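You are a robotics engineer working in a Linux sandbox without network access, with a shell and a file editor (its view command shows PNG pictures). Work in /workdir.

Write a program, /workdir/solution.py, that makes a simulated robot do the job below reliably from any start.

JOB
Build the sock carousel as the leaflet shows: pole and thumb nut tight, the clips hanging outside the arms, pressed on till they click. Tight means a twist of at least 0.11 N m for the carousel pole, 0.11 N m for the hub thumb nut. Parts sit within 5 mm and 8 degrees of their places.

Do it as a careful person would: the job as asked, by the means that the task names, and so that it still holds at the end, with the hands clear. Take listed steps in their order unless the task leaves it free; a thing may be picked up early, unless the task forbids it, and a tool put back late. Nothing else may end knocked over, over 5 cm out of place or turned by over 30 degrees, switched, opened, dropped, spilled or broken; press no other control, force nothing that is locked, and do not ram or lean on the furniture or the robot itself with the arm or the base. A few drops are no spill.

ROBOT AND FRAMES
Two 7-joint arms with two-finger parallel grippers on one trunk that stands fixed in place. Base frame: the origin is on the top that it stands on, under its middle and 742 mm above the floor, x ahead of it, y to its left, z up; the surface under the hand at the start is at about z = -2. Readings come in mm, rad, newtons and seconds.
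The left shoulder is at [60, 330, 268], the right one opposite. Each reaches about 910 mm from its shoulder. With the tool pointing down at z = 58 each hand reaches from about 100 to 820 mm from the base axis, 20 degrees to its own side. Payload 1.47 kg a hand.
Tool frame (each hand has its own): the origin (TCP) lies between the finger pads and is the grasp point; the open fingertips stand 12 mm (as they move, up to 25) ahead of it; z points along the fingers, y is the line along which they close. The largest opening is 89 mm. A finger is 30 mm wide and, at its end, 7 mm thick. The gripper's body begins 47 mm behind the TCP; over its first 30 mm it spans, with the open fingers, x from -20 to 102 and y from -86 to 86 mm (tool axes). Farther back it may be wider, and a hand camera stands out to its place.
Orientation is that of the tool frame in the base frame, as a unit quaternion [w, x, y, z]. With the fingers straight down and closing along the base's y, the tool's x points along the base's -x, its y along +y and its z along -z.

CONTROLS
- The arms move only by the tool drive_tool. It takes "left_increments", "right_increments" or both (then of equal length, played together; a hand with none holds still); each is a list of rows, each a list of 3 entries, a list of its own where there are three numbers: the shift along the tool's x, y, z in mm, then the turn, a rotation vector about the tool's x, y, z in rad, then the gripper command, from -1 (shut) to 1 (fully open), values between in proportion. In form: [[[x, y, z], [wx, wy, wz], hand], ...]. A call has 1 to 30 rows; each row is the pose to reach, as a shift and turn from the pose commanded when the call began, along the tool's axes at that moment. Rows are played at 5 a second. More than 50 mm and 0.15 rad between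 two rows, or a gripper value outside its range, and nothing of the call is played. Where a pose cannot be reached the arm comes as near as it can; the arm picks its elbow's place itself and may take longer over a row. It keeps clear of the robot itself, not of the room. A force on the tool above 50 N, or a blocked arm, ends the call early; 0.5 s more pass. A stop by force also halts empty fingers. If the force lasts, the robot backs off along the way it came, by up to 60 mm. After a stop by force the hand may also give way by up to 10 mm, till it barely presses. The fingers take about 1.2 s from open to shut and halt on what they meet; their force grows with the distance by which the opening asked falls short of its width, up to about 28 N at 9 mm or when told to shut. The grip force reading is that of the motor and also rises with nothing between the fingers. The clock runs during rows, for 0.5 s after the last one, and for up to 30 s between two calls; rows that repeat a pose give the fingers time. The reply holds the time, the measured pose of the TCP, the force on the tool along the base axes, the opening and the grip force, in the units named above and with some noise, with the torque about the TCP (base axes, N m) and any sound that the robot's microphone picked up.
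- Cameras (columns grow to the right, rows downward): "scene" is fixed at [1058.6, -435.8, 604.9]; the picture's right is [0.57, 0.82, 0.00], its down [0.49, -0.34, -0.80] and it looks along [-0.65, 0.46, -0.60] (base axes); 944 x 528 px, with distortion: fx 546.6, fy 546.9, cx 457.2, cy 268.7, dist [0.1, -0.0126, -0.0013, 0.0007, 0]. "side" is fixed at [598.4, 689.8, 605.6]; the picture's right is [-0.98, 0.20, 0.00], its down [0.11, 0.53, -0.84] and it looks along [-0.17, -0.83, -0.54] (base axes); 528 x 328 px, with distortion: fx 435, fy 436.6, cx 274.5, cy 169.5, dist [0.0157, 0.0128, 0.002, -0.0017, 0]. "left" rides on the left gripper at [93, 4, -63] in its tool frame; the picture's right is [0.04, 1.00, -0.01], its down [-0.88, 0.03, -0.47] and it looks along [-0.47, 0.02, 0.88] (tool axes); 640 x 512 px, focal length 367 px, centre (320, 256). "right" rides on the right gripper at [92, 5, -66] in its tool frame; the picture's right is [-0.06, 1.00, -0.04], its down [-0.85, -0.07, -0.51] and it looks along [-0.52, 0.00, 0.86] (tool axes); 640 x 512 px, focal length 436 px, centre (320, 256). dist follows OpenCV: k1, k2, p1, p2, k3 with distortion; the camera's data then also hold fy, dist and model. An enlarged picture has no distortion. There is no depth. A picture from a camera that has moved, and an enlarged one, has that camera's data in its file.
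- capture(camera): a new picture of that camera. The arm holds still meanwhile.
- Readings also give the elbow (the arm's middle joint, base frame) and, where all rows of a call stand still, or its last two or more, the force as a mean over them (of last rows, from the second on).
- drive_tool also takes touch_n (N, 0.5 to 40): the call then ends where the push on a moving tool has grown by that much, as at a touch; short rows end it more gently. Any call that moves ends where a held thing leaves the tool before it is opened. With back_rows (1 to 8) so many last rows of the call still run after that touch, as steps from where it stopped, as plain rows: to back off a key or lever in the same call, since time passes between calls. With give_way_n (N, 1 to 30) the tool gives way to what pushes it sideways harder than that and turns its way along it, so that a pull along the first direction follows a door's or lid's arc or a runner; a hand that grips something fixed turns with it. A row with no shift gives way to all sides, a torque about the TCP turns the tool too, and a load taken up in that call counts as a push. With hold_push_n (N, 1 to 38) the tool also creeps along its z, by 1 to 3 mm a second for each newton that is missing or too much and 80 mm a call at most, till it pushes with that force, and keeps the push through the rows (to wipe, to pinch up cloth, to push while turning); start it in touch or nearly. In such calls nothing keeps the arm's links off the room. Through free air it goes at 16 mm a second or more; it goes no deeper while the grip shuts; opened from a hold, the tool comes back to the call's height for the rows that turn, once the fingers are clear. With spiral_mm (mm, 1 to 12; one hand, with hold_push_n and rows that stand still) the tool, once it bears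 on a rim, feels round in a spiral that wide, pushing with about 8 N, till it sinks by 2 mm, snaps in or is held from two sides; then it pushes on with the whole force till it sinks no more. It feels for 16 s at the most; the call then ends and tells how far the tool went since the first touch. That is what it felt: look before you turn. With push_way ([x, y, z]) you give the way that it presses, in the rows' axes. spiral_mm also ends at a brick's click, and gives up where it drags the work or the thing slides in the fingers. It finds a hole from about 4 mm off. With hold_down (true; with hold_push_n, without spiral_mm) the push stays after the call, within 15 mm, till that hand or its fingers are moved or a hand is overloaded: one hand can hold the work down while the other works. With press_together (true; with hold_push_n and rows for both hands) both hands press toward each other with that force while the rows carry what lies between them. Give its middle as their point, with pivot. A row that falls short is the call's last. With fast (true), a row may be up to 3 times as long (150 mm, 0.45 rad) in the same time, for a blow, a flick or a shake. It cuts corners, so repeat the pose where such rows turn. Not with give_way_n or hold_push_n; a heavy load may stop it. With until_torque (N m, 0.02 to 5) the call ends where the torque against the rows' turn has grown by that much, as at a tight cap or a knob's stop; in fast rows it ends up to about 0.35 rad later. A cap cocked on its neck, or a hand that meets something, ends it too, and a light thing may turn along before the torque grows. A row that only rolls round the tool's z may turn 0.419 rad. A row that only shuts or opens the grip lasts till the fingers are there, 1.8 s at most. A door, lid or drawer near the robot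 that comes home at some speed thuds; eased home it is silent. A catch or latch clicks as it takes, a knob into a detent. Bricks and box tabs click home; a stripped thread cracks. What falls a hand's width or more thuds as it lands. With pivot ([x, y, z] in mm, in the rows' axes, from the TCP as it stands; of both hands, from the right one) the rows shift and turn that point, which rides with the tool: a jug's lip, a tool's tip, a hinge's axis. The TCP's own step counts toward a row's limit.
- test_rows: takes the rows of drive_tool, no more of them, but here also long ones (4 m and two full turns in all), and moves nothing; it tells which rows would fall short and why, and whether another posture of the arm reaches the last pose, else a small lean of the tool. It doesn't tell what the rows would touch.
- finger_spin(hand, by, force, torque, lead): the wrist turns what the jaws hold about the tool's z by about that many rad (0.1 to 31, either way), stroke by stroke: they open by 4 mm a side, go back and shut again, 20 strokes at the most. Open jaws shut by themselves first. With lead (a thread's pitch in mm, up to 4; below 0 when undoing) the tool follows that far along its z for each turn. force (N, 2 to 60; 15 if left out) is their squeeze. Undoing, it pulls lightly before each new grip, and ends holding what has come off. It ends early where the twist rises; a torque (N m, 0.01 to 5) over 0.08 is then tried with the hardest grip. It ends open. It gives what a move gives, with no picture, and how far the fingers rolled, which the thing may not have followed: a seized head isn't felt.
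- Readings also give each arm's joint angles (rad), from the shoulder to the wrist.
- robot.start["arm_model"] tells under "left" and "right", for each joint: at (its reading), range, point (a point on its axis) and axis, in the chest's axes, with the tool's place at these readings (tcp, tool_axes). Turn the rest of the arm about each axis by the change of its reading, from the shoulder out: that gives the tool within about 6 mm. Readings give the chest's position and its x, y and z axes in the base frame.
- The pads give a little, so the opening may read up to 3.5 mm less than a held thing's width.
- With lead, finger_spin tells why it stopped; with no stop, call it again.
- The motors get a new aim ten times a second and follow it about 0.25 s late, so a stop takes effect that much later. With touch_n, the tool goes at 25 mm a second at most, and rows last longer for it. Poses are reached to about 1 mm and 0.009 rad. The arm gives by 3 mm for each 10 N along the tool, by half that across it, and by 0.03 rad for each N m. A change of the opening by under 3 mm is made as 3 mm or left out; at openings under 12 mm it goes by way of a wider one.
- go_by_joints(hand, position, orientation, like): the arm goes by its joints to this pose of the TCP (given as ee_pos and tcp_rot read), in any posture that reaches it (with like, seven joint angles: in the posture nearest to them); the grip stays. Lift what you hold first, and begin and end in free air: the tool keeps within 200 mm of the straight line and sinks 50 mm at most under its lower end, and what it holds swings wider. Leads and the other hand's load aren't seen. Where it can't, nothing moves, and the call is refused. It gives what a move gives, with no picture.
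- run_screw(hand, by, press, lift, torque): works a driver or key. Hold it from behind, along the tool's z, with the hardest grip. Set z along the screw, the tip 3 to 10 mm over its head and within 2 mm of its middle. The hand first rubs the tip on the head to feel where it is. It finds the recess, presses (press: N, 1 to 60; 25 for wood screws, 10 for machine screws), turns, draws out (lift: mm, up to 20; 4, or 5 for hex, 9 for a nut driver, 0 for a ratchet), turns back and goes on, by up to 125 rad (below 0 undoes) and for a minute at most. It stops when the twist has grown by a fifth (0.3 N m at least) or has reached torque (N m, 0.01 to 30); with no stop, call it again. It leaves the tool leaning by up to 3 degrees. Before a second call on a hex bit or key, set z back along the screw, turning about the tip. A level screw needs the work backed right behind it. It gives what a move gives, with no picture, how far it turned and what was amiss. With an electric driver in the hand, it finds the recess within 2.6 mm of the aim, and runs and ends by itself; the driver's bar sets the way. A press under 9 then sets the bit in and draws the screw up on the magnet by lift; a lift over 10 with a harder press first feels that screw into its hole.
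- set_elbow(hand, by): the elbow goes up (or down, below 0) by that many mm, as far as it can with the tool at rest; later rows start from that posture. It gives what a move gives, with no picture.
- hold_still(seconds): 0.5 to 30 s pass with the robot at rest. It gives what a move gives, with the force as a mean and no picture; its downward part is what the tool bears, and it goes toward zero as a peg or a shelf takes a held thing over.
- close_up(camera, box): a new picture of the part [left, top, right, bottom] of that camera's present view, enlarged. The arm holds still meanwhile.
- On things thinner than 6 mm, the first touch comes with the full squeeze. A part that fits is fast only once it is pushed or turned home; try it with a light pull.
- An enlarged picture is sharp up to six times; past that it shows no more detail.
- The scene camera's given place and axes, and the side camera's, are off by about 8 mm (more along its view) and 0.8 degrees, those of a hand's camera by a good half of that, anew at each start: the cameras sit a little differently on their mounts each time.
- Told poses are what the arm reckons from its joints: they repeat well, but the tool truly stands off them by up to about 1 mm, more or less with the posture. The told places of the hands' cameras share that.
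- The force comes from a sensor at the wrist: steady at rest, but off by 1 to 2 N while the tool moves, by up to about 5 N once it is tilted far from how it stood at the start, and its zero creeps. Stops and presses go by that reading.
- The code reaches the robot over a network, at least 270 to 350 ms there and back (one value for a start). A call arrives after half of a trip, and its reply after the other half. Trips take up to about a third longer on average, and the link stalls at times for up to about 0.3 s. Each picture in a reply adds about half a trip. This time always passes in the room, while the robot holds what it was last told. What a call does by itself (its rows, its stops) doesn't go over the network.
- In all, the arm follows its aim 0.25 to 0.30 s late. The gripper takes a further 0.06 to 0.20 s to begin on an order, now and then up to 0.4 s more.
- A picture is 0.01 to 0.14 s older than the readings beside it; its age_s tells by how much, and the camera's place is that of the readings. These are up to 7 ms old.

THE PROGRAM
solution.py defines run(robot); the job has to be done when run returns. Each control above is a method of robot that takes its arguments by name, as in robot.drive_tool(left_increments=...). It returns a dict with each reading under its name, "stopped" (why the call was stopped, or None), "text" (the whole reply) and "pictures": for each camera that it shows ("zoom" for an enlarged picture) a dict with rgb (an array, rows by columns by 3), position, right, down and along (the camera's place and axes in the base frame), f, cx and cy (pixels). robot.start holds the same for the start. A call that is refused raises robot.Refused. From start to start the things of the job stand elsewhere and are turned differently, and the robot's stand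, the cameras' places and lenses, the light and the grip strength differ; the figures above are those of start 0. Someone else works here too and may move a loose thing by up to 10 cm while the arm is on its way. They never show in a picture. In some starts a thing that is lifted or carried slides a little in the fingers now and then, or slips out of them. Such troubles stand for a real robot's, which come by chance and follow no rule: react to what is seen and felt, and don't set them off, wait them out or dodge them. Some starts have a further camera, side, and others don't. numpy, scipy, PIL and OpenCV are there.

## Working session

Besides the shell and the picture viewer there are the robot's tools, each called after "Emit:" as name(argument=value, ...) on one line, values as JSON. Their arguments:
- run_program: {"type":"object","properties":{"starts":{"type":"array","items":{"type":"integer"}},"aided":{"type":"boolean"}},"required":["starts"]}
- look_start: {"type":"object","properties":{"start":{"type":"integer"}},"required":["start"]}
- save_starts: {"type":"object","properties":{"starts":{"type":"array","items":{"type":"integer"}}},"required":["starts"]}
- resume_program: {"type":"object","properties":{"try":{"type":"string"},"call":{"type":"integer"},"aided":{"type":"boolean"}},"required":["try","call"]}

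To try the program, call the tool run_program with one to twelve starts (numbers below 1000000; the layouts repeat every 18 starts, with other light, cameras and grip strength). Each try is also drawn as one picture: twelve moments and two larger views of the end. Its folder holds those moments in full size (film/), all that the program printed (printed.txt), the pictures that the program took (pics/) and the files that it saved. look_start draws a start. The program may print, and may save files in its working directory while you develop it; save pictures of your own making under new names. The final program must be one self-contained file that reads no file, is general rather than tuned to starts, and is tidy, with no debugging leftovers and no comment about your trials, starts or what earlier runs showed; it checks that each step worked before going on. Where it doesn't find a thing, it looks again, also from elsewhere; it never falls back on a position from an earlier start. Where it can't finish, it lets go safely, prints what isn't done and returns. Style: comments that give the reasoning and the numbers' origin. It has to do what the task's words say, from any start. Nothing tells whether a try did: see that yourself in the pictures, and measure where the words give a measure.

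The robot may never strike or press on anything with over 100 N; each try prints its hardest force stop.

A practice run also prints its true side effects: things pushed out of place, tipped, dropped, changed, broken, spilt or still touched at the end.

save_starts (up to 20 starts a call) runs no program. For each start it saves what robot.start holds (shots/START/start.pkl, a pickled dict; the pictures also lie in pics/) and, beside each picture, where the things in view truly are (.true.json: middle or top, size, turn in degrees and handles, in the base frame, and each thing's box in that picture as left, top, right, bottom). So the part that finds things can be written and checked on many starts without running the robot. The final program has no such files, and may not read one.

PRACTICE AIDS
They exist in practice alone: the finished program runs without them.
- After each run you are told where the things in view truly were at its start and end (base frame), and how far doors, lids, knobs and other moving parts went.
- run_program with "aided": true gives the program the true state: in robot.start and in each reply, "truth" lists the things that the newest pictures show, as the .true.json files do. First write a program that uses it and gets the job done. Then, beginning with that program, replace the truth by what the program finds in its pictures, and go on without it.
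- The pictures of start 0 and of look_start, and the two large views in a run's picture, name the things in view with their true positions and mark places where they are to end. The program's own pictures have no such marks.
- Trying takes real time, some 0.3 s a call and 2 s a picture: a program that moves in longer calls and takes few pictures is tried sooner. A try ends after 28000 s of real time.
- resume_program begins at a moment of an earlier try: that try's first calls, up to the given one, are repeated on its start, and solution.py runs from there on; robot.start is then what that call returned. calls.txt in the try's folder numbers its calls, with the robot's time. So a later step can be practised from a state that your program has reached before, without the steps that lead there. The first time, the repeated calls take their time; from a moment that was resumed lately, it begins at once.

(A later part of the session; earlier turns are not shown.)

Emit:
run_program(starts=[123,124,125,126,128,131,132,133,135,136,137,138], aided=true)

```text
start 123: the program ran to its end; ended at 2780 s after 1540 calls; force stops 0; side effects: wj sock clip0 on the floor; picture: runs/037_start123/film.png
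truly, at the start (base frame, mm): arm hub middle [389.0, -232.0, 14.0], turned 123.0 degrees; hub cover middle [391.0, -95.0, 10.0], turned -10.0 degrees; carousel arm middle [263.0, -231.0, 23.0], turned -161.0 degrees; carousel arm middle [292.0, -67.0, 10.0], turned 14.0 degrees; carousel arm middle [172.0, -73.0, 3.0], turned -171.0 degrees; carousel arm middle [276.0, -195.0, 24.0], turned -165.0 degrees; carousel arm middle [267.0, -141.0, 24.0], turned -173.0 degrees; carousel arm middle [252.0, -100.0, 24.0], turned 12.0 degrees; carousel pole middle [720.0, -4.0, 21.0], turned 103.0 degrees; hub thumb nut middle [699.0, 44.0, 3.0], turned -54.0 degrees; sock clip middle [661.0, -177.0, 34.0], turned -77.0 degrees; sock clip middle [699.0, -186.0, 33.0], turned -86.0 degrees; sock clip middle [734.0, -171.0, 33.0], turned -84.0 degrees; sock clip middle [772.0, -152.0, 34.0], turned -77.0 degrees; sock clip middle [805.0, -153.0, 33.0], turned -75.0 degrees; sock clip middle [840.0, -155.0, 32.0], turned -91.0 degrees
truly, at the end (base frame, mm): arm hub middle [534.0, -133.0, 209.0], turned -50.0 degrees; hub cover middle [534.0, -133.0, 234.0], turned 77.0 degrees; carousel arm middle [472.0, -144.0, 220.0], turned -170.0 degrees; carousel arm middle [516.0, -194.0, 220.0], turned -105.0 degrees; carousel arm middle [596.0, -121.0, 220.0], turned 12.0 degrees; carousel arm middle [556.0, -74.0, 220.0], turned 70.0 degrees; carousel arm middle [576.0, -181.0, 220.0], turned -49.0 degrees; carousel arm middle [494.0, -84.0, 220.0], turned 129.0 degrees; carousel pole middle [534.0, -133.0, 141.0], turned 112.0 degrees; hub thumb nut middle [534.0, -133.0, 248.0], turned -111.0 degrees; sock clip middle [777.0, -436.0, -732.0], turned -21.0 degrees; sock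 clip middle [503.0, -242.0, 213.0], turned -106.0 degrees; sock clip middle [463.0, -46.0, 213.0], turned 130.0 degrees; sock clip middle [645.0, -110.0, 213.0], turned 11.0 degrees; sock clip middle [423.0, -153.0, 213.0], turned -170.0 degrees; sock clip middle [573.0, -27.0, 213.0], turned 70.0 degrees
the fingers did not get the clip.
the clip is not on its pin.
the clip is not on its pin.
the clip does not find its way on.
the clip slipped out of the fingers.
The carousel is built.

start 124: the program ran to its end; ended at 1968 s after 1132 calls; force stops 0; side effects: none; picture: runs/037_start124/film.png
truly, at the start (base frame, mm): arm hub middle [395.0, -293.0, 15.0], turned -82.0 degrees; hub cover middle [391.0, -178.0, 12.0], turned 99.0 degrees; carousel arm middle [320.0, -380.0, 12.0], turned -178.0 degrees; carousel arm middle [136.0, -153.0, 1.0], turned -80.0 degrees; carousel arm middle [234.0, -87.0, 5.0], turned 84.0 degrees; carousel arm middle [285.0, -241.0, 24.0], turned -174.0 degrees; carousel arm middle [289.0, -210.0, 24.0], turned 178.0 degrees; carousel arm middle [302.0, -171.0, 24.0], turned -7.0 degrees; carousel pole middle [728.0, -128.0, 22.0], turned 96.0 degrees; hub thumb nut middle [504.0, -132.0, 13.0], turned -76.0 degrees; sock clip middle [654.0, -284.0, 35.0], turned -84.0 degrees; sock clip middle [683.0, -293.0, 34.0], turned -94.0 degrees; sock clip middle [725.0, -276.0, 35.0], turned -84.0 degrees; sock clip middle [758.0, -283.0, 34.0], turned -88.0 degrees; sock clip middle [796.0, -269.0, 35.0], turned -84.0 degrees; sock clip middle [831.0, -265.0, 35.0], turned -84.0 degrees
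truly, at the end (base frame, mm): arm hub middle [528.0, -252.0, 200.0], turned -23.0 degrees; hub cover middle [528.0, -252.0, 224.0], turned 127.0 degrees; carousel arm middle [473.0, -229.0, 210.0], turned 157.0 degrees; carousel arm middle [576.0, -217.0, 210.0], turned 36.0 degrees; carousel arm middle [534.0, -312.0, 210.0], turned -84.0 degrees; carousel arm middle [521.0, -193.0, 210.0], turned 97.0 degrees; carousel arm middle [583.0, -276.0, 210.0], turned -23.0 degrees; carousel arm middle [480.0, -288.0, 210.0], turned -143.0 degrees; carousel pole middle [528.0, -253.0, 135.0], turned -7.0 degrees; hub thumb nut middle [528.0, -253.0, 237.0], turned 164.0 degrees; sock clip middle [539.0, -359.0, 204.0], turned -85.0 degrees; sock clip middle [515.0, -146.0, 204.0], turned 97.0 degrees; sock clip middle [442.0, -317.0, 204.0], turned -144.0 degrees; sock clip middle [626.0, -295.0, 204.0], turned -25.0 degrees; sock clip middle [429.0, -210.0, 204.0], turned 157.0 degrees; sock clip middle [614.0, -189.0, 204.0], turned 37.0 degrees
The carousel is built.

start 125: the program ran to its end; ended at 2127 s after 1128 calls; force stops 0; side effects: none; picture: runs/037_start125/film.png
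truly, at the start (base frame, mm): arm hub middle [379.0, -344.0, 19.0], turned -86.0 degrees; hub cover middle [375.0, -227.0, 15.0], turned 137.0 degrees; carousel arm middle [312.0, -423.0, 15.0], turned -3.0 degrees; carousel arm middle [187.0, -147.0, 12.0], turned -137.0 degrees; carousel arm middle [261.0, -319.0, 28.0], turned 0.0 degrees; carousel arm middle [271.0, -274.0, 28.0], turned 178.0 degrees; carousel arm middle [261.0, -239.0, 28.0], turned -180.0 degrees; carousel arm middle [261.0, -199.0, 28.0], turned -180.0 degrees; carousel pole middle [740.0, -209.0, 26.0], turned 90.0 degrees; hub thumb nut middle [703.0, -316.0, 16.0], turned -38.0 degrees; sock clip middle [644.0, -366.0, 39.0], turned -90.0 degrees; sock clip middle [686.0, -379.0, 38.0], turned -81.0 degrees; sock clip middle [720.0, -365.0, 39.0], turned -90.0 degrees; sock clip middle [756.0, -374.0, 38.0], turned -78.0 degrees; sock clip middle [793.0, -374.0, 38.0], turned -86.0 degrees; sock clip middle [834.0, -365.0, 39.0], turned -90.0 degrees
truly, at the end (base frame, mm): arm hub middle [514.0, -318.0, 214.0], turned 52.0 degrees; hub cover middle [513.0, -318.0, 240.0], turned -67.0 degrees; carousel arm middle [475.0, -369.0, 225.0], turned -127.0 degrees; carousel arm middle [576.0, -327.0, 225.0], turned -8.0 degrees; carousel arm middle [489.0, -260.0, 226.0], turned 113.0 degrees; carousel arm middle [451.0, -310.0, 226.0], turned 173.0 degrees; carousel arm middle [553.0, -268.0, 225.0], turned 52.0 degrees; carousel arm middle [538.0, -377.0, 225.0], turned -68.0 degrees; carousel pole middle [514.0, -318.0, 146.0], turned 170.0 degrees; hub thumb nut middle [514.0, -318.0, 253.0], turned 140.0 degrees; sock clip middle [469.0, -214.0, 219.0], turned 113.0 degrees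; sock clip middle [445.0, -408.0, 218.0], turned -129.0 degrees; sock clip middle [557.0, -424.0, 218.0], turned -68.0 degrees; sock clip middle [401.0, -304.0, 219.0], turned 172.0 degrees; sock clip middle [626.0, -334.0, 218.0], turned -8.0 degrees; sock clip middle [583.0, -228.0, 219.0], turned 53.0 degrees
the hub slipped out of the fingers.
The carousel is built.

start 126: the program ran to its end; ended at 2309 s after 1351 calls; force stops 0; side effects: none; picture: runs/037_start126/film.png
truly, at the start (base frame, mm): arm hub middle [549.0, -47.0, 18.0], turned -86.0 degrees; hub cover middle [489.0, -119.0, 14.0], turned -138.0 degrees; carousel arm middle [711.0, -226.0, 12.0], turned -165.0 degrees; carousel arm middle [545.0, -132.0, 14.0], turned 53.0 degrees; carousel arm middle [561.0, -324.0, 7.0], turned 29.0 degrees; carousel arm middle [618.0, -166.0, 27.0], turned -32.0 degrees; carousel arm middle [598.0, -188.0, 27.0], turned -30.0 degrees; carousel arm middle [510.0, -207.0, 20.0], turned 150.0 degrees; carousel pole middle [185.0, 26.0, 25.0], turned -122.0 degrees; hub thumb nut middle [380.0, -134.0, 16.0], turned 55.0 degrees; sock clip middle [362.0, 113.0, 37.0], turned 46.0 degrees; sock clip middle [327.0, 136.0, 36.0], turned 58.0 degrees; sock clip middle [284.0, 145.0, 38.0], turned 58.0 degrees; sock clip middle [266.0, 171.0, 37.0], turned 55.0 degrees; sock clip middle [221.0, 184.0, 38.0], turned 58.0 degrees; sock clip middle [190.0, 204.0, 38.0], turned 58.0 degrees
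truly, at the end (base frame, mm): arm hub middle [429.0, -2.0, 209.0], turned -56.0 degrees; hub cover middle [429.0, -2.0, 234.0], turned -135.0 degrees; carousel arm middle [491.0, 3.0, 220.0], turned 4.0 degrees; carousel arm middle [368.0, -6.0, 220.0], turned -176.0 degrees; carousel arm middle [455.0, 55.0, 220.0], turned 65.0 degrees; carousel arm middle [464.0, -53.0, 220.0], turned -56.0 degrees; carousel arm middle [395.0, 50.0, 220.0], turned 124.0 degrees; carousel arm middle [402.0, -57.0, 220.0], turned -117.0 degrees; carousel pole middle [429.0, -2.0, 142.0], turned -43.0 degrees; hub thumb nut middle [429.0, -2.0, 248.0], turned 86.0 degrees; sock clip middle [476.0, 100.0, 213.0], turned 66.0 degrees; sock clip middle [540.0, 6.0, 213.0], turned 2.0 degrees; sock clip middle [492.0, -94.0, 213.0], turned -58.0 degrees; sock clip middle [380.0, -101.0, 214.0], turned -117.0 degrees; sock clip middle [367.0, 91.0, 213.0], turned 126.0 degrees; sock clip middle [319.0, -11.0, 213.0], turned -173.0 degrees
The carousel is built.

start 128: the program ran to its end; ended at 2217 s after 1245 calls; force stops 0; side effects: none; picture: runs/037_start128/film.png
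truly, at the start (base frame, mm): arm hub middle [406.0, -392.0, 19.0], turned -126.0 degrees; hub cover middle [408.0, -255.0, 15.0], turned -14.0 degrees; carousel arm middle [357.0, -412.0, 15.0], turned 87.0 degrees; carousel arm middle [418.0, -196.0, 8.0], turned 178.0 degrees; carousel arm middle [281.0, -128.0, 8.0], turned -103.0 degrees; carousel arm middle [305.0, -294.0, 15.0], turned -97.0 degrees; carousel arm middle [299.0, -260.0, 29.0], turned -175.0 degrees; carousel arm middle [297.0, -228.0, 29.0], turned -3.0 degrees; carousel pole middle [762.0, -264.0, 26.0], turned 87.0 degrees; hub thumb nut middle [717.0, -332.0, 17.0], turned 152.0 degrees; sock clip middle [645.0, -411.0, 39.0], turned -90.0 degrees; sock clip middle [697.0, -412.0, 39.0], turned -93.0 degrees; sock clip middle [732.0, -423.0, 38.0], turned -84.0 degrees; sock clip middle [770.0, -416.0, 39.0], turned -93.0 degrees; sock clip middle [807.0, -418.0, 39.0], turned -93.0 degrees; sock clip middle [844.0, -420.0, 39.0], turned -93.0 degrees
truly, at the end (base frame, mm): arm hub middle [537.0, -358.0, 209.0], turned 52.0 degrees; hub cover middle [537.0, -358.0, 234.0], turned 123.0 degrees; carousel arm middle [476.0, -350.0, 220.0], turned 173.0 degrees; carousel arm middle [559.0, -415.0, 220.0], turned -69.0 degrees; carousel arm middle [499.0, -406.0, 220.0], turned -128.0 degrees; carousel arm middle [598.0, -367.0, 220.0], turned -8.0 degrees; carousel arm middle [513.0, -300.0, 220.0], turned 112.0 degrees; carousel arm middle [575.0, -309.0, 220.0], turned 52.0 degrees; carousel pole middle [537.0, -358.0, 143.0], turned -75.0 degrees; hub thumb nut middle [537.0, -358.0, 247.0], turned -127.0 degrees; sock clip middle [495.0, -255.0, 213.0], turned 115.0 degrees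; sock clip middle [427.0, -344.0, 213.0], turned 172.0 degrees; sock clip middle [468.0, -444.0, 213.0], turned -131.0 degrees; sock clip middle [646.0, -374.0, 213.0], turned -8.0 degrees; sock clip middle [576.0, -461.0, 213.0], turned -70.0 degrees; sock clip middle [605.0, -271.0, 213.0], turned 54.0 degrees
the fingers did not get the arm.
The carousel is built.

start 131: the program ran to its end; ended at 2507 s after 1342 calls; force stops 0; side effects: none; picture: runs/037_start131/film.png
truly, at the start (base frame, mm): arm hub middle [402.0, -331.0, 17.0], turned 1.0 degrees; hub cover middle [393.0, -222.0, 14.0], turned -162.0 degrees; carousel arm middle [276.0, -373.0, 26.0], turned -173.0 degrees; carousel arm middle [200.0, -303.0, 14.0], turned -85.0 degrees; carousel arm middle [148.0, -259.0, 10.0], turned 74.0 degrees; carousel arm middle [279.0, -280.0, 26.0], turned -4.0 degrees; carousel arm middle [282.0, -243.0, 26.0], turned -4.0 degrees; carousel arm middle [280.0, -183.0, 20.0], turned -141.0 degrees; carousel pole middle [731.0, -244.0, 24.0], turned 86.0 degrees; hub thumb nut middle [662.0, -304.0, 15.0], turned 54.0 degrees; sock clip middle [618.0, -392.0, 36.0], turned -112.0 degrees; sock clip middle [658.0, -401.0, 35.0], turned -73.0 degrees; sock clip middle [703.0, -389.0, 36.0], turned -94.0 degrees; sock clip middle [744.0, -405.0, 35.0], turned -80.0 degrees; sock clip middle [774.0, -393.0, 36.0], turned -94.0 degrees; sock clip middle [809.0, -395.0, 36.0], turned -94.0 degrees
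truly, at the end (base frame, mm): arm hub middle [515.0, -333.0, 200.0], turned 26.0 degrees; hub cover middle [515.0, -332.0, 224.0], turned -2.0 degrees; carousel arm middle [563.0, -366.0, 211.0], turned -35.0 degrees; carousel arm middle [568.0, -307.0, 211.0], turned 26.0 degrees; carousel arm middle [510.0, -392.0, 211.0], turned -95.0 degrees; carousel arm middle [461.0, -358.0, 211.0], turned -155.0 degrees; carousel arm middle [519.0, -273.0, 211.0], turned 86.0 degrees; carousel arm middle [466.0, -299.0, 211.0], turned 146.0 degrees; carousel pole middle [515.0, -332.0, 136.0], turned 127.0 degrees; hub thumb nut middle [515.0, -332.0, 237.0], turned -108.0 degrees; sock clip middle [506.0, -439.0, 204.0], turned -95.0 degrees; sock clip middle [522.0, -226.0, 204.0], turned 87.0 degrees; sock clip middle [419.0, -378.0, 204.0], turned -157.0 degrees; sock clip middle [602.0, -393.0, 204.0], turned -35.0 degrees; sock clip middle [427.0, -273.0, 204.0], turned 147.0 degrees; sock clip middle [610.0, -286.0, 204.0], turned 26.0 degrees
the hub slipped out of the fingers.
there is no free way for the arm.
the arm is not where it was.
the clip slipped out of the fingers.
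The carousel is built.

start 132: the program ran to its end; ended at 2283 s after 1241 calls; force stops 0; side effects: none; picture: runs/037_start132/film.png
truly, at the start (base frame, mm): arm hub middle [366.0, -366.0, 13.0], turned -7.0 degrees; hub cover middle [397.0, -231.0, 9.0], turned -75.0 degrees; carousel arm middle [263.0, -402.0, 22.0], turned -2.0 degrees; carousel arm middle [265.0, -364.0, 22.0], turned 178.0 degrees; carousel arm middle [187.0, -423.0, 9.0], turned 93.0 degrees; carousel arm middle [268.0, -289.0, 22.0], turned -2.0 degrees; carousel arm middle [270.0, -251.0, 22.0], turned 178.0 degrees; carousel arm middle [273.0, -220.0, 22.0], turned 178.0 degrees; carousel pole middle [727.0, -242.0, 20.0], turned 88.0 degrees; hub thumb nut middle [682.0, -301.0, 11.0], turned -58.0 degrees; sock clip middle [629.0, -387.0, 33.0], turned -92.0 degrees; sock clip middle [665.0, -389.0, 33.0], turned -92.0 degrees; sock clip middle [701.0, -390.0, 33.0], turned -92.0 degrees; sock clip middle [737.0, -392.0, 33.0], turned -92.0 degrees; sock clip middle [780.0, -403.0, 32.0], turned -82.0 degrees; sock clip middle [820.0, -395.0, 33.0], turned -91.0 degrees
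truly, at the end (base frame, mm): arm hub middle [508.0, -339.0, 199.0], turned 24.0 degrees; hub cover middle [508.0, -339.0, 224.0], turned -75.0 degrees; carousel arm middle [562.0, -313.0, 210.0], turned 25.0 degrees; carousel arm middle [502.0, -399.0, 210.0], turned -96.0 degrees; carousel arm middle [458.0, -304.0, 210.0], turned 146.0 degrees; carousel arm middle [514.0, -278.0, 210.0], turned 85.0 degrees; carousel arm middle [453.0, -364.0, 210.0], turned -155.0 degrees; carousel arm middle [556.0, -375.0, 210.0], turned -37.0 degrees; carousel pole middle [508.0, -339.0, 134.0], turned -18.0 degrees; hub thumb nut middle [508.0, -339.0, 236.0], turned -167.0 degrees; sock clip middle [518.0, -231.0, 203.0], turned 86.0 degrees; sock clip middle [419.0, -277.0, 203.0], turned 146.0 degrees; sock clip middle [497.0, -446.0, 203.0], turned -98.0 degrees; sock clip middle [606.0, -293.0, 203.0], turned 25.0 degrees; sock clip middle [594.0, -403.0, 203.0], turned -37.0 degrees; sock clip middle [409.0, -384.0, 203.0], turned -157.0 degrees
there is no free way for the arm.
The carousel is built.

start 133: the program ran to its end; ended at 2140 s after 1137 calls; force stops 0; side effects: none; picture: runs/037_start133/film.png
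truly, at the start (base frame, mm): arm hub middle [582.0, -428.0, 14.0], turned 37.0 degrees; hub cover middle [484.0, -413.0, 10.0], turned 139.0 degrees; carousel arm middle [628.0, -533.0, 8.0], turned -132.0 degrees; carousel arm middle [558.0, -613.0, 10.0], turned 9.0 degrees; carousel arm middle [383.0, -529.0, 3.0], turned 81.0 degrees; carousel arm middle [497.0, -527.0, 23.0], turned -102.0 degrees; carousel arm middle [459.0, -520.0, 23.0], turned -100.0 degrees; carousel arm middle [426.0, -504.0, 23.0], turned -101.0 degrees; carousel pole middle [510.0, -58.0, 20.0], turned 170.0 degrees; hub thumb nut middle [562.0, -136.0, 11.0], turned 56.0 degrees; sock clip middle [651.0, -176.0, 33.0], turned -16.0 degrees; sock clip middle [649.0, -140.0, 33.0], turned -10.0 degrees; sock clip middle [655.0, -103.0, 33.0], turned -10.0 degrees; sock clip middle [672.0, -72.0, 32.0], turned -19.0 degrees; sock clip middle [686.0, -31.0, 31.0], turned -25.0 degrees; sock clip middle [678.0, 11.0, 33.0], turned -23.0 degrees
truly, at the end (base frame, mm): arm hub middle [577.0, -291.0, 203.0], turned 90.0 degrees; hub cover middle [577.0, -291.0, 228.0], turned 169.0 degrees; carousel arm middle [576.0, -229.0, 214.0], turned 91.0 degrees; carousel arm middle [630.0, -260.0, 214.0], turned 30.0 degrees; carousel arm middle [576.0, -352.0, 214.0], turned -91.0 degrees; carousel arm middle [524.0, -321.0, 214.0], turned -151.0 degrees; carousel arm middle [524.0, -261.0, 214.0], turned 151.0 degrees; carousel arm middle [630.0, -322.0, 214.0], turned -31.0 degrees; carousel pole middle [577.0, -291.0, 137.0], turned 56.0 degrees; hub thumb nut middle [577.0, -291.0, 241.0], turned 14.0 degrees; sock clip middle [481.0, -237.0, 207.0], turned 151.0 degrees; sock clip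 middle [672.0, -347.0, 207.0], turned -32.0 degrees; sock clip middle [672.0, -235.0, 207.0], turned 31.0 degrees; sock clip middle [481.0, -345.0, 207.0], turned -151.0 degrees; sock clip middle [575.0, -401.0, 207.0], turned -92.0 degrees; sock clip middle [576.0, -181.0, 207.0], turned 92.0 degrees
the fingers did not get the clip.
the fingers did not get the clip.
the fingers did not get the clip.
The carousel is built.

start 135: the program crashed; ended at 4625 s after 2176 calls; force stops 0; side effects: wj arm4 on the floor; picture: runs/037_start135/film.png
truly, at the start (base frame, mm): arm hub middle [427.0, -324.0, 16.0], turned 103.0 degrees; hub cover middle [430.0, -178.0, 13.0], turned 158.0 degrees; carousel arm middle [367.0, -368.0, 10.0], turned 170.0 degrees; carousel arm middle [209.0, -318.0, 10.0], turned -32.0 degrees; carousel arm middle [257.0, -70.0, 5.0], turned 74.0 degrees; carousel arm middle [314.0, -231.0, 25.0], turned 1.0 degrees; carousel arm middle [318.0, -188.0, 25.0], turned -171.0 degrees; carousel arm middle [312.0, -155.0, 25.0], turned 2.0 degrees; carousel pole middle [768.0, -156.0, 23.0], turned 91.0 degrees; hub thumb nut middle [761.0, -360.0, 14.0], turned 123.0 degrees; sock clip middle [679.0, -307.0, 36.0], turned -89.0 degrees; sock clip middle [720.0, -315.0, 35.0], turned -98.0 degrees; sock clip middle [751.0, -305.0, 36.0], turned -89.0 degrees; sock clip middle [797.0, -314.0, 35.0], turned -84.0 degrees; sock clip middle [825.0, -320.0, 34.0], turned -79.0 degrees; sock clip middle [859.0, -303.0, 36.0], turned -89.0 degrees
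truly, at the end (base frame, mm): arm hub middle [556.0, -264.0, 202.0], turned -88.0 degrees; hub cover middle [431.0, -178.0, 13.0], turned 158.0 degrees; carousel arm middle [584.0, -279.0, 172.0], turned -28.0 degrees; carousel arm middle [505.0, -295.0, 213.0], turned -149.0 degrees; carousel arm middle [503.0, -236.0, 213.0], turned 153.0 degrees; carousel arm middle [607.0, -232.0, 214.0], turned 32.0 degrees; carousel arm middle [661.0, -375.0, -738.0], turned -48.0 degrees; carousel arm middle [559.0, -324.0, 213.0], turned -88.0 degrees; carousel pole middle [556.0, -264.0, 137.0], turned 139.0 degrees; hub thumb nut middle [761.0, -360.0, 14.0], turned 123.0 degrees; sock clip middle [680.0, -307.0, 36.0], turned -89.0 degrees; sock clip middle [721.0, -315.0, 35.0], turned -97.0 degrees; sock clip middle [751.0, -305.0, 36.0], turned -89.0 degrees; sock clip middle [797.0, -314.0, 35.0], turned -84.0 degrees; sock clip middle [825.0, -320.0, 34.0], turned -79.0 degrees; sock clip middle [859.0, -303.0, 36.0], turned -89.0 degrees
the arm is not on its seat.
the arm is not on its seat.
the arm is not where it was.
the arm is not where it was.
the arm is not where it was.
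a missing arm is nowhere to be seen.
a missing arm is nowhere to be seen.
the arm is not where it was.
a missing arm is nowhere to be seen.
a missing arm is nowhere to be seen.
the arm is not where it was.
the arm is not where it was.
the arm is not where it was.
WATCHDOG

start 136: the program ran to its end; ended at 2442 s after 1340 calls; force stops 0; side effects: none; picture: runs/037_start136/film.png
truly, at the start (base frame, mm): arm hub middle [417.0, -365.0, 13.0], turned 68.0 degrees; hub cover middle [300.0, -265.0, 9.0], turned 177.0 degrees; carousel arm middle [190.0, -462.0, 16.0], turned 43.0 degrees; carousel arm middle [264.0, -507.0, 9.0], turned -41.0 degrees; carousel arm middle [342.0, -483.0, 9.0], turned -29.0 degrees; carousel arm middle [268.0, -407.0, 22.0], turned -125.0 degrees; carousel arm middle [242.0, -370.0, 22.0], turned 42.0 degrees; carousel arm middle [198.0, -351.0, 22.0], turned -124.0 degrees; carousel pole middle [479.0, 7.0, 20.0], turned 145.0 degrees; hub thumb nut middle [545.0, -27.0, 11.0], turned -124.0 degrees; sock clip middle [549.0, -155.0, 33.0], turned -35.0 degrees; sock clip middle [575.0, -134.0, 32.0], turned -27.0 degrees; sock clip middle [590.0, -95.0, 33.0], turned -35.0 degrees; sock clip middle [620.0, -65.0, 32.0], turned -19.0 degrees; sock clip middle [644.0, -30.0, 32.0], turned -37.0 degrees; sock clip middle [670.0, -6.0, 32.0], turned -26.0 degrees
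truly, at the end (base frame, mm): arm hub middle [441.0, -230.0, 201.0], turned 99.0 degrees; hub cover middle [441.0, -230.0, 226.0], turned -86.0 degrees; carousel arm middle [432.0, -170.0, 212.0], turned 99.0 degrees; carousel arm middle [393.0, -268.0, 212.0], turned -142.0 degrees; carousel arm middle [498.0, -252.0, 212.0], turned -21.0 degrees; carousel arm middle [488.0, -192.0, 212.0], turned 38.0 degrees; carousel arm middle [385.0, -206.0, 212.0], turned 157.0 degrees; carousel arm middle [449.0, -290.0, 212.0], turned -82.0 degrees; carousel pole middle [441.0, -230.0, 135.0], turned 131.0 degrees; hub thumb nut middle [441.0, -230.0, 239.0], turned 51.0 degrees; sock clip middle [424.0, -122.0, 205.0], turned 100.0 degrees; sock clip middle [355.0, -298.0, 205.0], turned -142.0 degrees; sock clip middle [526.0, -162.0, 205.0], turned 39.0 degrees; sock clip middle [543.0, -270.0, 205.0], turned -23.0 degrees; sock clip middle [456.0, -338.0, 205.0], turned -84.0 degrees; sock clip middle [340.0, -188.0, 205.0], turned 160.0 degrees
the cover has been moved.
the fingers did not get the clip.
The carousel is built.

start 137: the program ran to its end; ended at 2037 s after 1147 calls; force stops 0; side effects: none; picture: runs/037_start137/film.png
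truly, at the start (base frame, mm): arm hub middle [354.0, -402.0, 16.0], turned -1.0 degrees; hub cover middle [385.0, -260.0, 12.0], turned -111.0 degrees; carousel arm middle [165.0, -357.0, 16.0], turned -108.0 degrees; carousel arm middle [251.0, -421.0, 26.0], turned 175.0 degrees; carousel arm middle [242.0, -177.0, 5.0], turned -9.0 degrees; carousel arm middle [257.0, -315.0, 26.0], turned 174.0 degrees; carousel arm middle [262.0, -259.0, 26.0], turned 172.0 degrees; carousel arm middle [272.0, -221.0, 26.0], turned -179.0 degrees; carousel pole middle [730.0, -271.0, 23.0], turned 86.0 degrees; hub thumb nut middle [781.0, -224.0, 6.0], turned -53.0 degrees; sock clip middle [613.0, -430.0, 35.0], turned -110.0 degrees; sock clip middle [662.0, -420.0, 36.0], turned -94.0 degrees; sock clip middle [699.0, -422.0, 36.0], turned -94.0 degrees; sock clip middle [736.0, -425.0, 36.0], turned -92.0 degrees; sock clip middle [762.0, -440.0, 35.0], turned -104.0 degrees; sock clip middle [810.0, -430.0, 36.0], turned -94.0 degrees
truly, at the end (base frame, mm): arm hub middle [503.0, -361.0, 207.0], turned -134.0 degrees; hub cover middle [503.0, -361.0, 233.0], turned -117.0 degrees; carousel arm middle [443.0, -347.0, 219.0], turned 167.0 degrees; carousel arm middle [459.0, -405.0, 219.0], turned -136.0 degrees; carousel arm middle [486.0, -302.0, 219.0], turned 106.0 degrees; carousel arm middle [563.0, -377.0, 219.0], turned -14.0 degrees; carousel arm middle [546.0, -317.0, 219.0], turned 46.0 degrees; carousel arm middle [520.0, -421.0, 219.0], turned -74.0 degrees; carousel pole middle [503.0, -361.0, 141.0], turned -163.0 degrees; hub thumb nut middle [503.0, -361.0, 246.0], turned 138.0 degrees; sock clip middle [424.0, -439.0, 212.0], turned -136.0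 degrees; sock clip middle [472.0, -255.0, 212.0], turned 107.0 degrees; sock clip middle [534.0, -468.0, 212.0], turned -76.0 degrees; sock clip middle [395.0, -336.0, 212.0], turned 167.0 degrees; sock clip middle [611.0, -389.0, 212.0], turned -14.0 degrees; sock clip middle [580.0, -281.0, 212.0], turned 47.0 degrees
there is no free way for the arm.
The carousel is built.

start 138: the program ran to its end; ended at 2600 s after 1380 calls; force stops 0; side effects: none; picture: runs/037_start138/film.png
truly, at the start (base frame, mm): arm hub middle [370.0, -359.0, 15.0], turned -44.0 degrees; hub cover middle [374.0, -275.0, 11.0], turned 84.0 degrees; carousel arm middle [260.0, -367.0, 24.0], turned -178.0 degrees; carousel arm middle [348.0, -432.0, 11.0], turned 165.0 degrees; carousel arm middle [176.0, -361.0, 11.0], turned 107.0 degrees; carousel arm middle [267.0, -301.0, 24.0], turned 162.0 degrees; carousel arm middle [274.0, -264.0, 24.0], turned 169.0 degrees; carousel arm middle [272.0, -212.0, 24.0], turned 176.0 degrees; carousel pole middle [726.0, -258.0, 21.0], turned 86.0 degrees; hub thumb nut middle [550.0, -235.0, 12.0], turned 128.0 degrees; sock clip middle [616.0, -416.0, 32.0], turned -79.0 degrees; sock clip middle [659.0, -402.0, 34.0], turned -94.0 degrees; sock clip middle [689.0, -416.0, 33.0], turned -99.0 degrees; sock clip middle [731.0, -408.0, 34.0], turned -94.0 degrees; sock clip middle [775.0, -421.0, 33.0], turned -79.0 degrees; sock clip middle [803.0, -413.0, 34.0], turned -94.0 degrees
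truly, at the end (base frame, mm): arm hub middle [506.0, -336.0, 201.0], turned -168.0 degrees; hub cover middle [507.0, -336.0, 225.0], turned 69.0 degrees; carousel arm middle [547.0, -381.0, 211.0], turned -48.0 degrees; carousel arm middle [447.0, -348.0, 211.0], turned -168.0 degrees; carousel arm middle [466.0, -291.0, 211.0], turned 132.0 degrees; carousel arm middle [525.0, -279.0, 211.0], turned 72.0 degrees; carousel arm middle [566.0, -324.0, 211.0], turned 11.0 degrees; carousel arm middle [486.0, -393.0, 212.0], turned -110.0 degrees; carousel pole middle [506.0, -336.0, 136.0], turned -109.0 degrees; hub thumb nut middle [506.0, -336.0, 238.0], turned 79.0 degrees; sock clip middle [400.0, -358.0, 205.0], turned -170.0 degrees; sock clip middle [434.0, -256.0, 205.0], turned 133.0 degrees; sock clip middle [613.0, -315.0, 205.0], turned 10.0 degrees; sock clip middle [470.0, -438.0, 205.0], turned -111.0 degrees; sock clip middle [540.0, -233.0, 205.0], turned 73.0 degrees; sock clip middle [579.0, -416.0, 205.0], turned -48.0 degrees
the arm slipped out of the fingers.
the fingers did not get the arm.
the fingers did not get the arm.
the nut is not on its seat.
The carousel is built.
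```

```bash
cd /workdir && awk '/== done nut/{n++} n>=1' runs/037_start123/log.txt | grep -v -E "^    \.|refit|turn|watcher|swing" | cut -c1-170 | head -120
```

```text
== done nut t 1622 real 3685
inspect clip 3 0.80 moved 1.08 0.10 [840.3 -153.6 30.9] up 1.00 #66 c838 E[-0.7  1.4 -1.1] 2/2 yaw-81
seize clip right cost 2.36 grasp [7.9 -1.7 34.7] [0.0 0.4 -0.9] [-0.0 0.9 0.4] w 29.8 tool z [0.4 -0.0 -0.9]
  still there 0.76 118 [0.0 0.0 0.1]
  shut [-0.1 -0.0 -0.3] gap 29.6 [-0.6 -1.0 -0.4]
  carried in [301.2 -62.9 136.6]
  hold clip 1 0 0.61 39 [0.2 0.0 0.2] 0.03 slid 0.64 36 [-0.4 0.0 0.9] 1.20
  held 0.61 [0.2 0.0 0.2] 0.03 #67 c846 E[-0.9  0.9 -1.8] 2/2 yaw-81
put clip 0.30 tool z [-0.2 0.3 -0.9] q [0.2 0.6 0.0 1.1 0.3 1.6 -2.0]
  hold clip 2 1 0.60 81 [0.2 0.0 0.0] 0.15 slid 0.62 76 [0.5 -0.0 -0.4] 0.64
  held 0.60 [0.1 0.0 -0.0] 0.15 #68 c850 E[ 0.4  0.8 -1.1] 0/0 yaw-81
  hold clip 2 1 0.58 86 [0.2 -0.2 -0.0] 0.16 slid 0.62 76 [0.4 -0.2 -0.3] 0.89
  held 0.61 [0.2 -0.2 -0.1] 0.45 #69 c853 E[ 0.5  0.9 -0.6] 0/0 yaw-81
  try (0 0) H 0.34 of 6.95 [0.5 0.3 0.7] at [-0.3 -0.1]
  HEARD snap c865
  on clip H -4.76 [0.2 0.9 18.3] snap
    eased -3.46 [-1.5 -0.8 3.1]
    eased -3.16 [-1.8 -1.0 1.0]
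    eased -3.06 [-1.4 -0.9 0.2]
  straightened -0.44 [0.4 -0.7 0.2]
  set clip H -2.49 [0.8 -0.3 0.2] snap
  seat clip fast 0.71 H -0.39 aside 0.11 angle 1.01 #70 c878 E[-0.5  1.  -0.5] 1/1 yaw-81
== done clip t 1699 real 3848
inspect clip 3 0.77 moved 0.43 0.03 [804.4 -152.6 32.2] up 0.99 #71 c886 E[-0.6  1.4 -0.8] 7/6 yaw-81
seize clip right cost 1.49 grasp [7.9 -6.5 30.9] [0.0 0.3 -1.0] [-0.0 1.0 0.3] w 29.8 tool z [0.2 0.2 -1.0]
  still there 0.74 120 [0.0 0.1 0.1]
  shut [-0.4 0.2 -0.1] gap 29.6 [-1.3 -0.6 0.2]
  carried in [262.3 99.3 153.8]
  hold clip 1 0 0.37 67 [-0.1 -0.5 -0.1] 0.08 slid 0.57 44 [-1.9 -0.4 1.4] 0.59
  held 0.37 [-0.1 -0.5 -0.1] 0.08 #72 c895 E[-0.3  0.2 -1.5] 7/7 yaw-81
put clip 0.40 tool z [-0.1 -0.2 -1.0] q [0.6 -0.0 0.0 1.9 -0.1 1.4 2.6]
  hold clip 2 1 0.60 59 [0.1 0.4 0.1] 0.28 slid 0.60 59 [-0.1 0.5 0.3] 0.67
  held 0.57 [0.1 0.4 0.1] 0.30 #73 c899 E[-0.2  0.8 -1.1] 0/0 yaw-81
  hold clip 2 0 0.68 35 [-0.2 0.2 -0.1] 0.06 slid 0.69 34 [0.0 0.1 -0.3] 0.26
  held 0.66 [-0.2 0.2 -0.2] 0.11 #74 c902 E[-0.4  0.9 -1.7] 0/0 yaw-81
  try (0 0) H 0.41 of 6.95 [-0.6 -0.3 4.3] at [-0.9 -0.2]
  HEARD snap c914
  on clip H -2.49 [-5.4 -1.0 25.6] snap
    eased -1.79 [1.8 0.2 1.7]
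    eased -1.59 [1.7 -0.4 1.2]
    eased -1.39 [1.1 -0.3 0.9]
  straightened -0.14 [-0.9 -0.2 1.0]
  set clip H -1.29 [0.9 -0.1 1.0] snap
  seat clip fast 0.70 H -0.16 aside 0.49 angle 0.42 #75 c927 E[-0.2  0.6 -1. ] 0/0 yaw-81
== done clip t 1778 real 4015
inspect clip 3 0.80 moved 0.75 0.04 [771.6 -151.2 33.3] up 1.00 #76 c933 E[-0.4  0.8 -0.7] 2/2 yaw-81
seize clip right cost 1.48 grasp [7.9 -6.5 30.9] [0.0 0.3 -1.0] [-0.0 1.0 0.3] w 29.8 tool z [0.2 0.1 -1.0]
  still there 0.72 101 [0.3 -0.0 -0.1]
  shut [-0.3 -0.3 0.7] gap 29.6 [-1.3 -0.4 -0.3]
  carried in [236.7 99.3 157.4]
  hold clip 1 0 0.64 38 [-0.1 0.0 -0.1] 0.12 slid 0.66 36 [-0.4 0.0 0.4] 1.58
  held 0.64 [-0.1 0.0 -0.1] 0.12 #77 c942 E[-1.3  0.3 -2.1] 2/2 yaw-81
put clip 0.40 tool z [0.1 0.2 -1.0] q [0.1 0.3 0.0 1.7 0.3 1.1 -1.2]
  hold clip 2 1 0.64 67 [0.4 0.3 -0.2] 0.70 slid 0.64 65 [0.1 0.3 0.2] 1.61
  held 0.62 [0.5 0.3 -0.3] 0.68 #78 c945 E[ 0.6  0.6 -1.8] 0/0 yaw-81
  hold clip 2 1 0.65 64 [-0.1 -0.4 0.0] 0.14 slid 0.61 70 [-0.5 -0.4 0.6] 1.08
  held 0.62 [-0.1 -0.5 0.0] 0.22 #79 c948 E[ 0.4  0.5 -1.1] 0/0 yaw-81
  try (0 0) H 0.26 of 6.95 [-0.1 0.2 1.5] at [-0.0 -0.1]
  HEARD snap c962
  on clip H -5.24 [1.7 -1.0 22.9] snap
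    eased -4.54 [-1.9 -0.1 2.4]
    eased -4.14 [-2.3 0.3 1.3]
    eased -3.94 [-2.4 0.5 0.5]
  straightened 0.51 [-2.7 0.4 0.3]
  set clip H -3.82 [-2.4 1.3 0.3] snap
  seat clip fast 0.66 H -0.10 aside 0.53 angle 1.36 #80 c975 E[ 0.7  0.4 -1.7] 1/0 yaw-81
== done clip t 1856 real 4182
inspect clip 3 0.72 moved 0.78 0.04 [733.7 -171.1 32.5] up 1.00 #81 c983 E[-0.3  0.9 -0.5] 6/6 yaw-81
seize clip right cost 1.19 grasp [7.9 -0.0 28.7] [0.0 0.0 -1.0] [-0.0 1.0 0.0] w 29.8 tool z [-0.0 0.1 -1.0]
  still there 0.75 145 [-0.1 -0.0 0.1]
  shut [-0.1 -0.3 0.4] gap 29.6 [-0.6 1.2 2.0]
  carried in [199.9 98.9 152.1]
  hold clip 1 0 0.40 74 [0.2 -0.6 0.2] 0.04 slid 0.58 50 [-2.1 -0.5 2.9] 1.12
  held 0.40 [0.2 -0.6 0.2] 0.04 #82 c992 E[ 0.5 -0.1 -0.9] 6/6 yaw-81
put clip 0.51 tool z [0.0 0.0 -1.0] q [0.3 0.2 0.2 1.7 -0.0 1.2 -2.7]
  hold clip 2 1 0.59 83 [-0.1 0.5 0.5] 0.35 slid 0.63 76 [-0.2 0.5 0.8] 0.37
  held 0.58 [-0.1 0.6 0.5] 0.41 #83 c995 E[-1.   0.3 -0.1] 0/1 yaw-81
  hold clip 2 1 0.62 72 [-0.0 0.4 0.3] 0.06 slid 0.64 69 [-0.1 0.3 0.5] 0.15
  held 0.64 [-0.1 0.4 0.4] 0.18 #84 c998 E[-1.   0.4 -0.4] 0/1 yaw-81
  try (0 0) H -0.09 of 6.95 [0.4 -0.2 1.3] at [-0.3 -0.3]
  HEARD snap c1011
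  on clip H -5.29 [-0.2 1.6 21.9] snap
    eased -3.89 [-0.5 -0.9 2.9]
    eased -3.29 [0.7 -1.7 1.1]
    eased -3.09 [0.3 -1.1 0.9]
  straightened -0.25 [-1.6 -1.4 0.3]
  set clip H -3.13 [1.6 -1.4 0.3] snap
  seat clip fast 0.74 H 0.32 aside 0.70 angle 2.10 #85 c1024 E[-0.8  0.9 -1. ] 1/0 yaw-81
== done clip t 1938 real 4344
inspect clip 3 0.74 moved 0.55 0.04 [699.5 -185.2 31.4] up 1.00 #86 c1031 E[-0.5  0.8 -0.6] 0/0 yaw-81
seize clip right cost 1.67 grasp [7.9 9.0 30.2] [0.0 0.0 -1.0] [-0.0 1.0 0.0] w 29.8 tool z [0.0 -0.0 -1.0]
  still there 0.77 147 [0.0 0.1 0.0]
  shut [-0.8 0.2 2.2] gap 30.0 [0.3 -0.6 2.7]
  carried in [172.9 -65.5 134.5]
  hold clip 1 0 0.59 50 [0.2 -0.1 0.2] 0.02 slid 0.65 42 [-1.1 0.1 1.5] 0.26
  held 0.59 [0.2 -0.1 0.2] 0.02 #87 c1041 E[-0.2  1.  -1.1] 0/0 yaw-81
put clip 0.60 tool z [-0.0 -0.0 -1.0] q [0.2 -0.3 -0.0 2.2 -0.0 1.2 1.1]
  hold clip 2 1 0.64 68 [-0.2 0.0 0.2] 0.41 slid 0.67 62 [-0.6 0.1 0.4] 1.20
  held 0.65 [-0.3 0.0 0.3] 0.92 #88 c1046 E[ 0.8  0.6 -0.7] 1/0 yaw-81
  hold clip 2 1 0.62 70 [-0.4 0.0 0.3] 0.26 slid 0.64 65 [-1.0 0.2 0.9] 0.58
  held 0.63 [-0.6 0.0 0.6] 0.41 #89 c1049 E[ 0.2  0.6 -0.7] 1/1 yaw-81
  try (0 0) H 4.44 of 6.95 [-0.7 -0.8 4.2] at [-0.3 -0.1]
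  hold clip 2 1 0.67 60 [-0.1 0.3 -0.3] 0.23 slid 0.65 64 [-0.0 0.3 -0.5] 0.18
  held 0.67 [-0.2 0.2 -0.3] 0.35 #90 c1061 E[ 0.3  0.8 -1.8] 0/1 yaw-81
  try (0 0) H 4.67 of 6.95 [-2.1 -1.0 5.9] at [0.2 -0.5]
  try (1 0) H 5.37 of 6.95 [-1.4 -1.3 5.3] at [0.8 0.5]
  try (-1 0) H -0.23 of 6.95 [-0.6 -0.8 1.9] at [-0.3 -0.3]
  HEARD snap c1088
  on clip H -5.73 [-7.3 -5.4 31.7] snap
    eased -3.83 [-1.1 -0.2 3.9]
    eased -3.23 [-1.0 -0.1 2.9]
    eased -2.93 [-0.2 0.4 1.1]
  straightened -0.12 [-0.2 -0.5 0.6]
  set clip H -2.75 [-0.1 0.5 0.6] snap
  seat clip fast 0.73 H -0.09 aside 0.19 angle 1.56 #91 c1101 E[-0.   0.1 -0.9] 0/0 yaw-81
== done clip t 2052 real 4615
inspect clip 3 0.71 moved 0.84 0.03 [661.5 -176.8 33.0] up 1.00 #92 c1113 E[-0.5  1.2 -1. ] 2/2 yaw-81
seize clip right cost 2.13 grasp [7.9 15.6 30.0] [-0.0 -0.3 -1.0] [-0.0 1.0 -0.3] w 29.8 tool z [-0.3 -0.0 -1.0]
  still there 0.75 114 [-0.0 -0.0 0.2]
  STOP drive_tool stopped in row 2 (right hand): the force on the tool changed by as much as was asked; the commanded pose now lies on the row's line, as far along as the
```

```bash
cd /workdir && awk '/== done arm/{n++} n>=3' runs/037_start135/log.txt | grep -v -E "watcher|swing" | cut -c1-170 | head -130
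```

```text
== done arm t 1483 real 3233
inspect arm 3 0.81 moved 0.73 0.04 [208.7 -317.8 10.0] up 1.00 #46 c762 E[-0.3  0.2 -0. ] 3/2 yaw-90
seize arm right cost 2.08 grasp [27.8 0.0 25.5] [-0.5 0.0 -0.9] [0.9 0.0 -0.5] w 11.3 tool z [-0.5 0.3 -0.8]
  still there 0.84 59 [0.2 -0.0 -0.2]
  shut [-0.0 0.1 -0.8] gap 11.5 [-0.5 0.1 0.7]
  carried in [-360.5 100.1 108.4]
  hold arm 1 0 0.68 17 [0.1 -0.0 0.1] 0.01 slid 0.73 14 [0.6 -0.0 0.5] 0.45
  held 0.68 [0.1 -0.0 0.1] 0.01 #47 c771 E[ 0.4 -0.3 -0.4] 3/2 yaw-90
put arm 0.39 tool z [0.4 0.3 -0.9] q [0.1 -0.3 -0.0 2.5 0.5 0.5 2.3]
  turn 0.00 8.68
  refit [-0.0 -0.0 -0.0] [0.1 0.1 0.1] (0.74 0.57)
  hold arm 2 1 0.69 33 [-0.2 0.3 0.3] 0.23 slid 0.69 32 [-0.3 0.4 0.6] 0.63
  held 0.69 [-0.1 0.5 0.4] 0.42 #48 c775 E[-0.2  0.  -0.4] 0/0 yaw-90
  turn 0.00 8.68
  refit [0.0 -0.0 -0.0] [0.1 0.1 0.3] (0.68 0.62)
  hold arm 2 1 0.74 27 [-0.2 -0.2 0.1] 0.18 slid 0.76 25 [-0.4 -0.2 0.0] 0.13
  held 0.73 [-0.3 -0.3 0.1] 0.12 #49 c778 E[-0.5 -0.2 -0.8] 0/0 yaw-90
    . 16.3 [0.0 0.0 0.0] [0.0 0.0]
    . 13.3 [0.2 0.0 0.0] [0.3 -0.3]
    . 13.0 [-0.6 0.1 2.8] [0.4 -0.4]
    . 12.5 [-3.1 0.0 7.4] [0.3 -0.7]
    . 9.99 [0.2 0.1 4.0] [-0.6 -0.8]
    . 8.79 [-0.6 0.3 7.2] [-0.2 -0.6]
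    . 8.29 [-0.5 0.1 7.9] [-0.1 -0.6]
    . 7.89 [-2.0 0.0 9.4] [-0.1 -0.8]
  try (0 0) H 8.39 of 15.1 [-2.0 0.0 9.4] at [-0.0 0.7]
    . 1.39 [-2.0 0.0 9.4] [0.0 0.0]
    . -0.31 [-1.8 -0.2 11.7] [-0.2 0.1]
  set arm H 6.69 [-1.8 -0.2 11.7] 
    . 18.6 [0.0 0.0 0.0] [0.0 0.0]
    . 16.4 [-0.4 0.2 -0.2] [-0.6 -0.1]
    . 15.1 [-1.4 0.1 2.9] [-0.3 -0.1]
    . 15.0 [-2.8 -0.5 8.0] [-0.5 0.0]
    . 14.7 [-4.0 0.0 11.9] [-0.6 -0.3]
    . 13.4 [-2.9 -0.1 13.6] [-0.7 -0.2]
    . 9.94 [-1.2 0.2 13.0] [-1.0 0.1]
    . 7.74 [-0.9 -0.3 13.6] [-1.4 0.2]
    . 7.64 [-3.0 -0.9 18.6] [-1.1 0.2]
    . 7.54 [-1.9 -0.4 21.0] [-1.4 -0.1]
    . 7.54 [-4.5 -1.7 25.8] [-1.3 0.0]
    . 7.44 [-4.7 -1.3 29.2] [-1.4 -0.1]
    . 7.24 [-3.8 -0.8 32.5] [-1.7 -0.3]
    . 7.24 [-4.0 -1.0 37.1] [-1.8 -0.3]
    . 7.14 [-3.5 0.0 38.4] [-1.8 -0.5]
  pressed arm H -0.86 [-3.5 0.0 38.4] 
  turn 2.00 64.6
  refit [0.2 -0.0 -0.2] [-0.2 0.4 -0.2] (0.72 0.67 0.64)
  seat arm fast 0.85 H 0.04 aside 1.24 angle 1.90 #50 c817 E[ 0.2 -0.1 -0.6] 1/0 yaw-88
  refit [0.0 0.0 0.0] [-0.0 -0.0 -0.0] (0.53)
== done arm t 1583 real 3448
found arm 0.71 [502.0 -235.7 229.7] -1.00
inspect arm 3 0.20 moved 4.75 1.64 [499.6 -238.5 227.7] up 0.07 #52 c927 E[-3.4 -2.5 14.7] 86/0 yaw-88
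Setback: the arm is not where it was. c927
  turn 0.00 47.3
  refit [0.2 0.1 0.3] [0.2 0.2 -0.3] (0.67 0.58 0.68)
  refit [-0.0 -0.0 -0.0] [-0.0 -0.0 -0.0] (0.52)
found arm 0.71 [505.6 -238.0 227.5] -0.98
inspect arm 3 0.24 moved 13.8 3.12 [505.7 -238.3 217.9] up 0.96 #54 c1044 E[ 2.7 -2.3  4.9] 15/0 yaw-88
Setback: the arm is not where it was. c1044
  turn 0.00 48.2
  refit [-0.0 0.2 -0.1] [-0.2 0.3 0.1] (0.67 0.62 0.69)
  refit [0.0 -0.0 0.0] [-0.0 0.0 0.0] (0.53)
found arm 0.74 [501.9 -236.2 224.6] -0.99
inspect arm 3 0.31 moved 6.21 0.06 [502.1 -236.4 221.0] up -1.00 #56 c1160 E[-0.9 -0.4  8. ] 177/0 yaw-88
Setback: the arm is not where it was. c1160
  turn 0.00 53.1
  refit [-0.1 -0.0 -0.5] [-0.1 0.0 -0.1] (0.68 0.60 0.69)
  refit [0.0 0.0 0.0] [0.0 0.0 0.0] (0.53)
Setback: a missing arm is nowhere to be seen. c1270
  turn 0.00 43.6
  refit [0.1 -0.0 0.5] [0.2 -0.0 -0.0] (0.68 0.60 0.68)
  refit [0.0 -0.0 -0.0] [-0.0 0.0 -0.0] (0.52)
Setback: a missing arm is nowhere to be seen. c1379
  turn 0.00 47.1
  refit [0.1 -0.1 0.1] [-0.1 -0.3 0.1] (0.69 0.65 0.67)
  refit [0.0 0.0 -0.0] [-0.0 -0.0 0.0] (0.52)
found arm 0.71 [502.2 -235.6 229.8] -1.00
inspect arm 3 0.23 moved 5.31 1.67 [502.9 -232.4 227.1] up 0.14 #60 c1496 E[-0.1  3.6 14.1] 82/0 yaw-88
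Setback: the arm is not where it was. c1496
  turn 0.00 58.3
  refit [-0.1 -0.1 -0.3] [0.1 0.2 -0.0] (0.67 0.61 0.70)
  refit [-0.0 0.0 0.0] [-0.0 0.0 0.0] (0.52)
Setback: a missing arm is nowhere to be seen. c1608
  turn 0.00 40.9
  refit [0.1 0.1 0.3] [-0.0 0.1 -0.1] (0.64 0.61 0.68)
  refit [-0.0 -0.0 -0.0] [-0.0 0.0 -0.0] (0.51)
Setback: a missing arm is nowhere to be seen. c1719
  turn 0.00 54.3
  refit [-0.0 -0.0 -0.3] [-0.0 0.0 0.1] (0.70 0.62 0.66)
  refit [0.0 0.0 0.0] [-0.0 0.0 -0.0] (0.51)
found arm 0.65 [501.5 -235.6 224.4] -0.98
inspect arm 3 0.27 moved 2.43 0.04 [501.3 -235.5 223.4] up -0.99 #64 c1835 E[-1.7  0.5 10.4] 171/0 yaw-88
Setback: the arm is not where it was. c1835
  turn 0.00 45.4
  refit [0.1 0.2 0.1] [-0.1 -0.1 0.1] (0.66 0.63 0.72)
  refit [0.0 -0.0 0.0] [0.0 0.0 0.0] (0.54)
found arm 0.74 [506.2 -238.3 227.1] -0.98
inspect arm 3 0.27 moved 2.02 0.07 [507.5 -239.2 227.7] up -0.98 #66 c1952 E[ 4.5 -3.2 14.7] 167/0 yaw-88
Setback: the arm is not where it was. c1952
  turn 0.00 52.0
  refit [0.2 -0.0 0.1] [0.1 -0.1 -0.1] (0.67 0.60 0.69)
  refit [-0.0 0.0 -0.0] [-0.0 0.0 -0.0] (0.53)
found arm 0.69 [505.1 -237.4 227.2] -0.99
inspect arm 3 0.23 moved 85.8 3.08 [503.7 -241.4 228.2] up -0.13 #68 c2067 E[ 0.7 -5.4 15.2] 97/0 yaw-88
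Setback: the arm is not where it was. c2067
  turn 0.00 52.0
  refit [-0.1 0.1 -0.3] [0.1 0.1 -0.0] (0.67 0.60 0.68)
  refit [-0.0 0.0 0.0] [-0.0 0.0 -0.0] (0.53)
found arm 0.66 [505.3 -237.4 230.8] -0.97
WATCHDOG c2163
```

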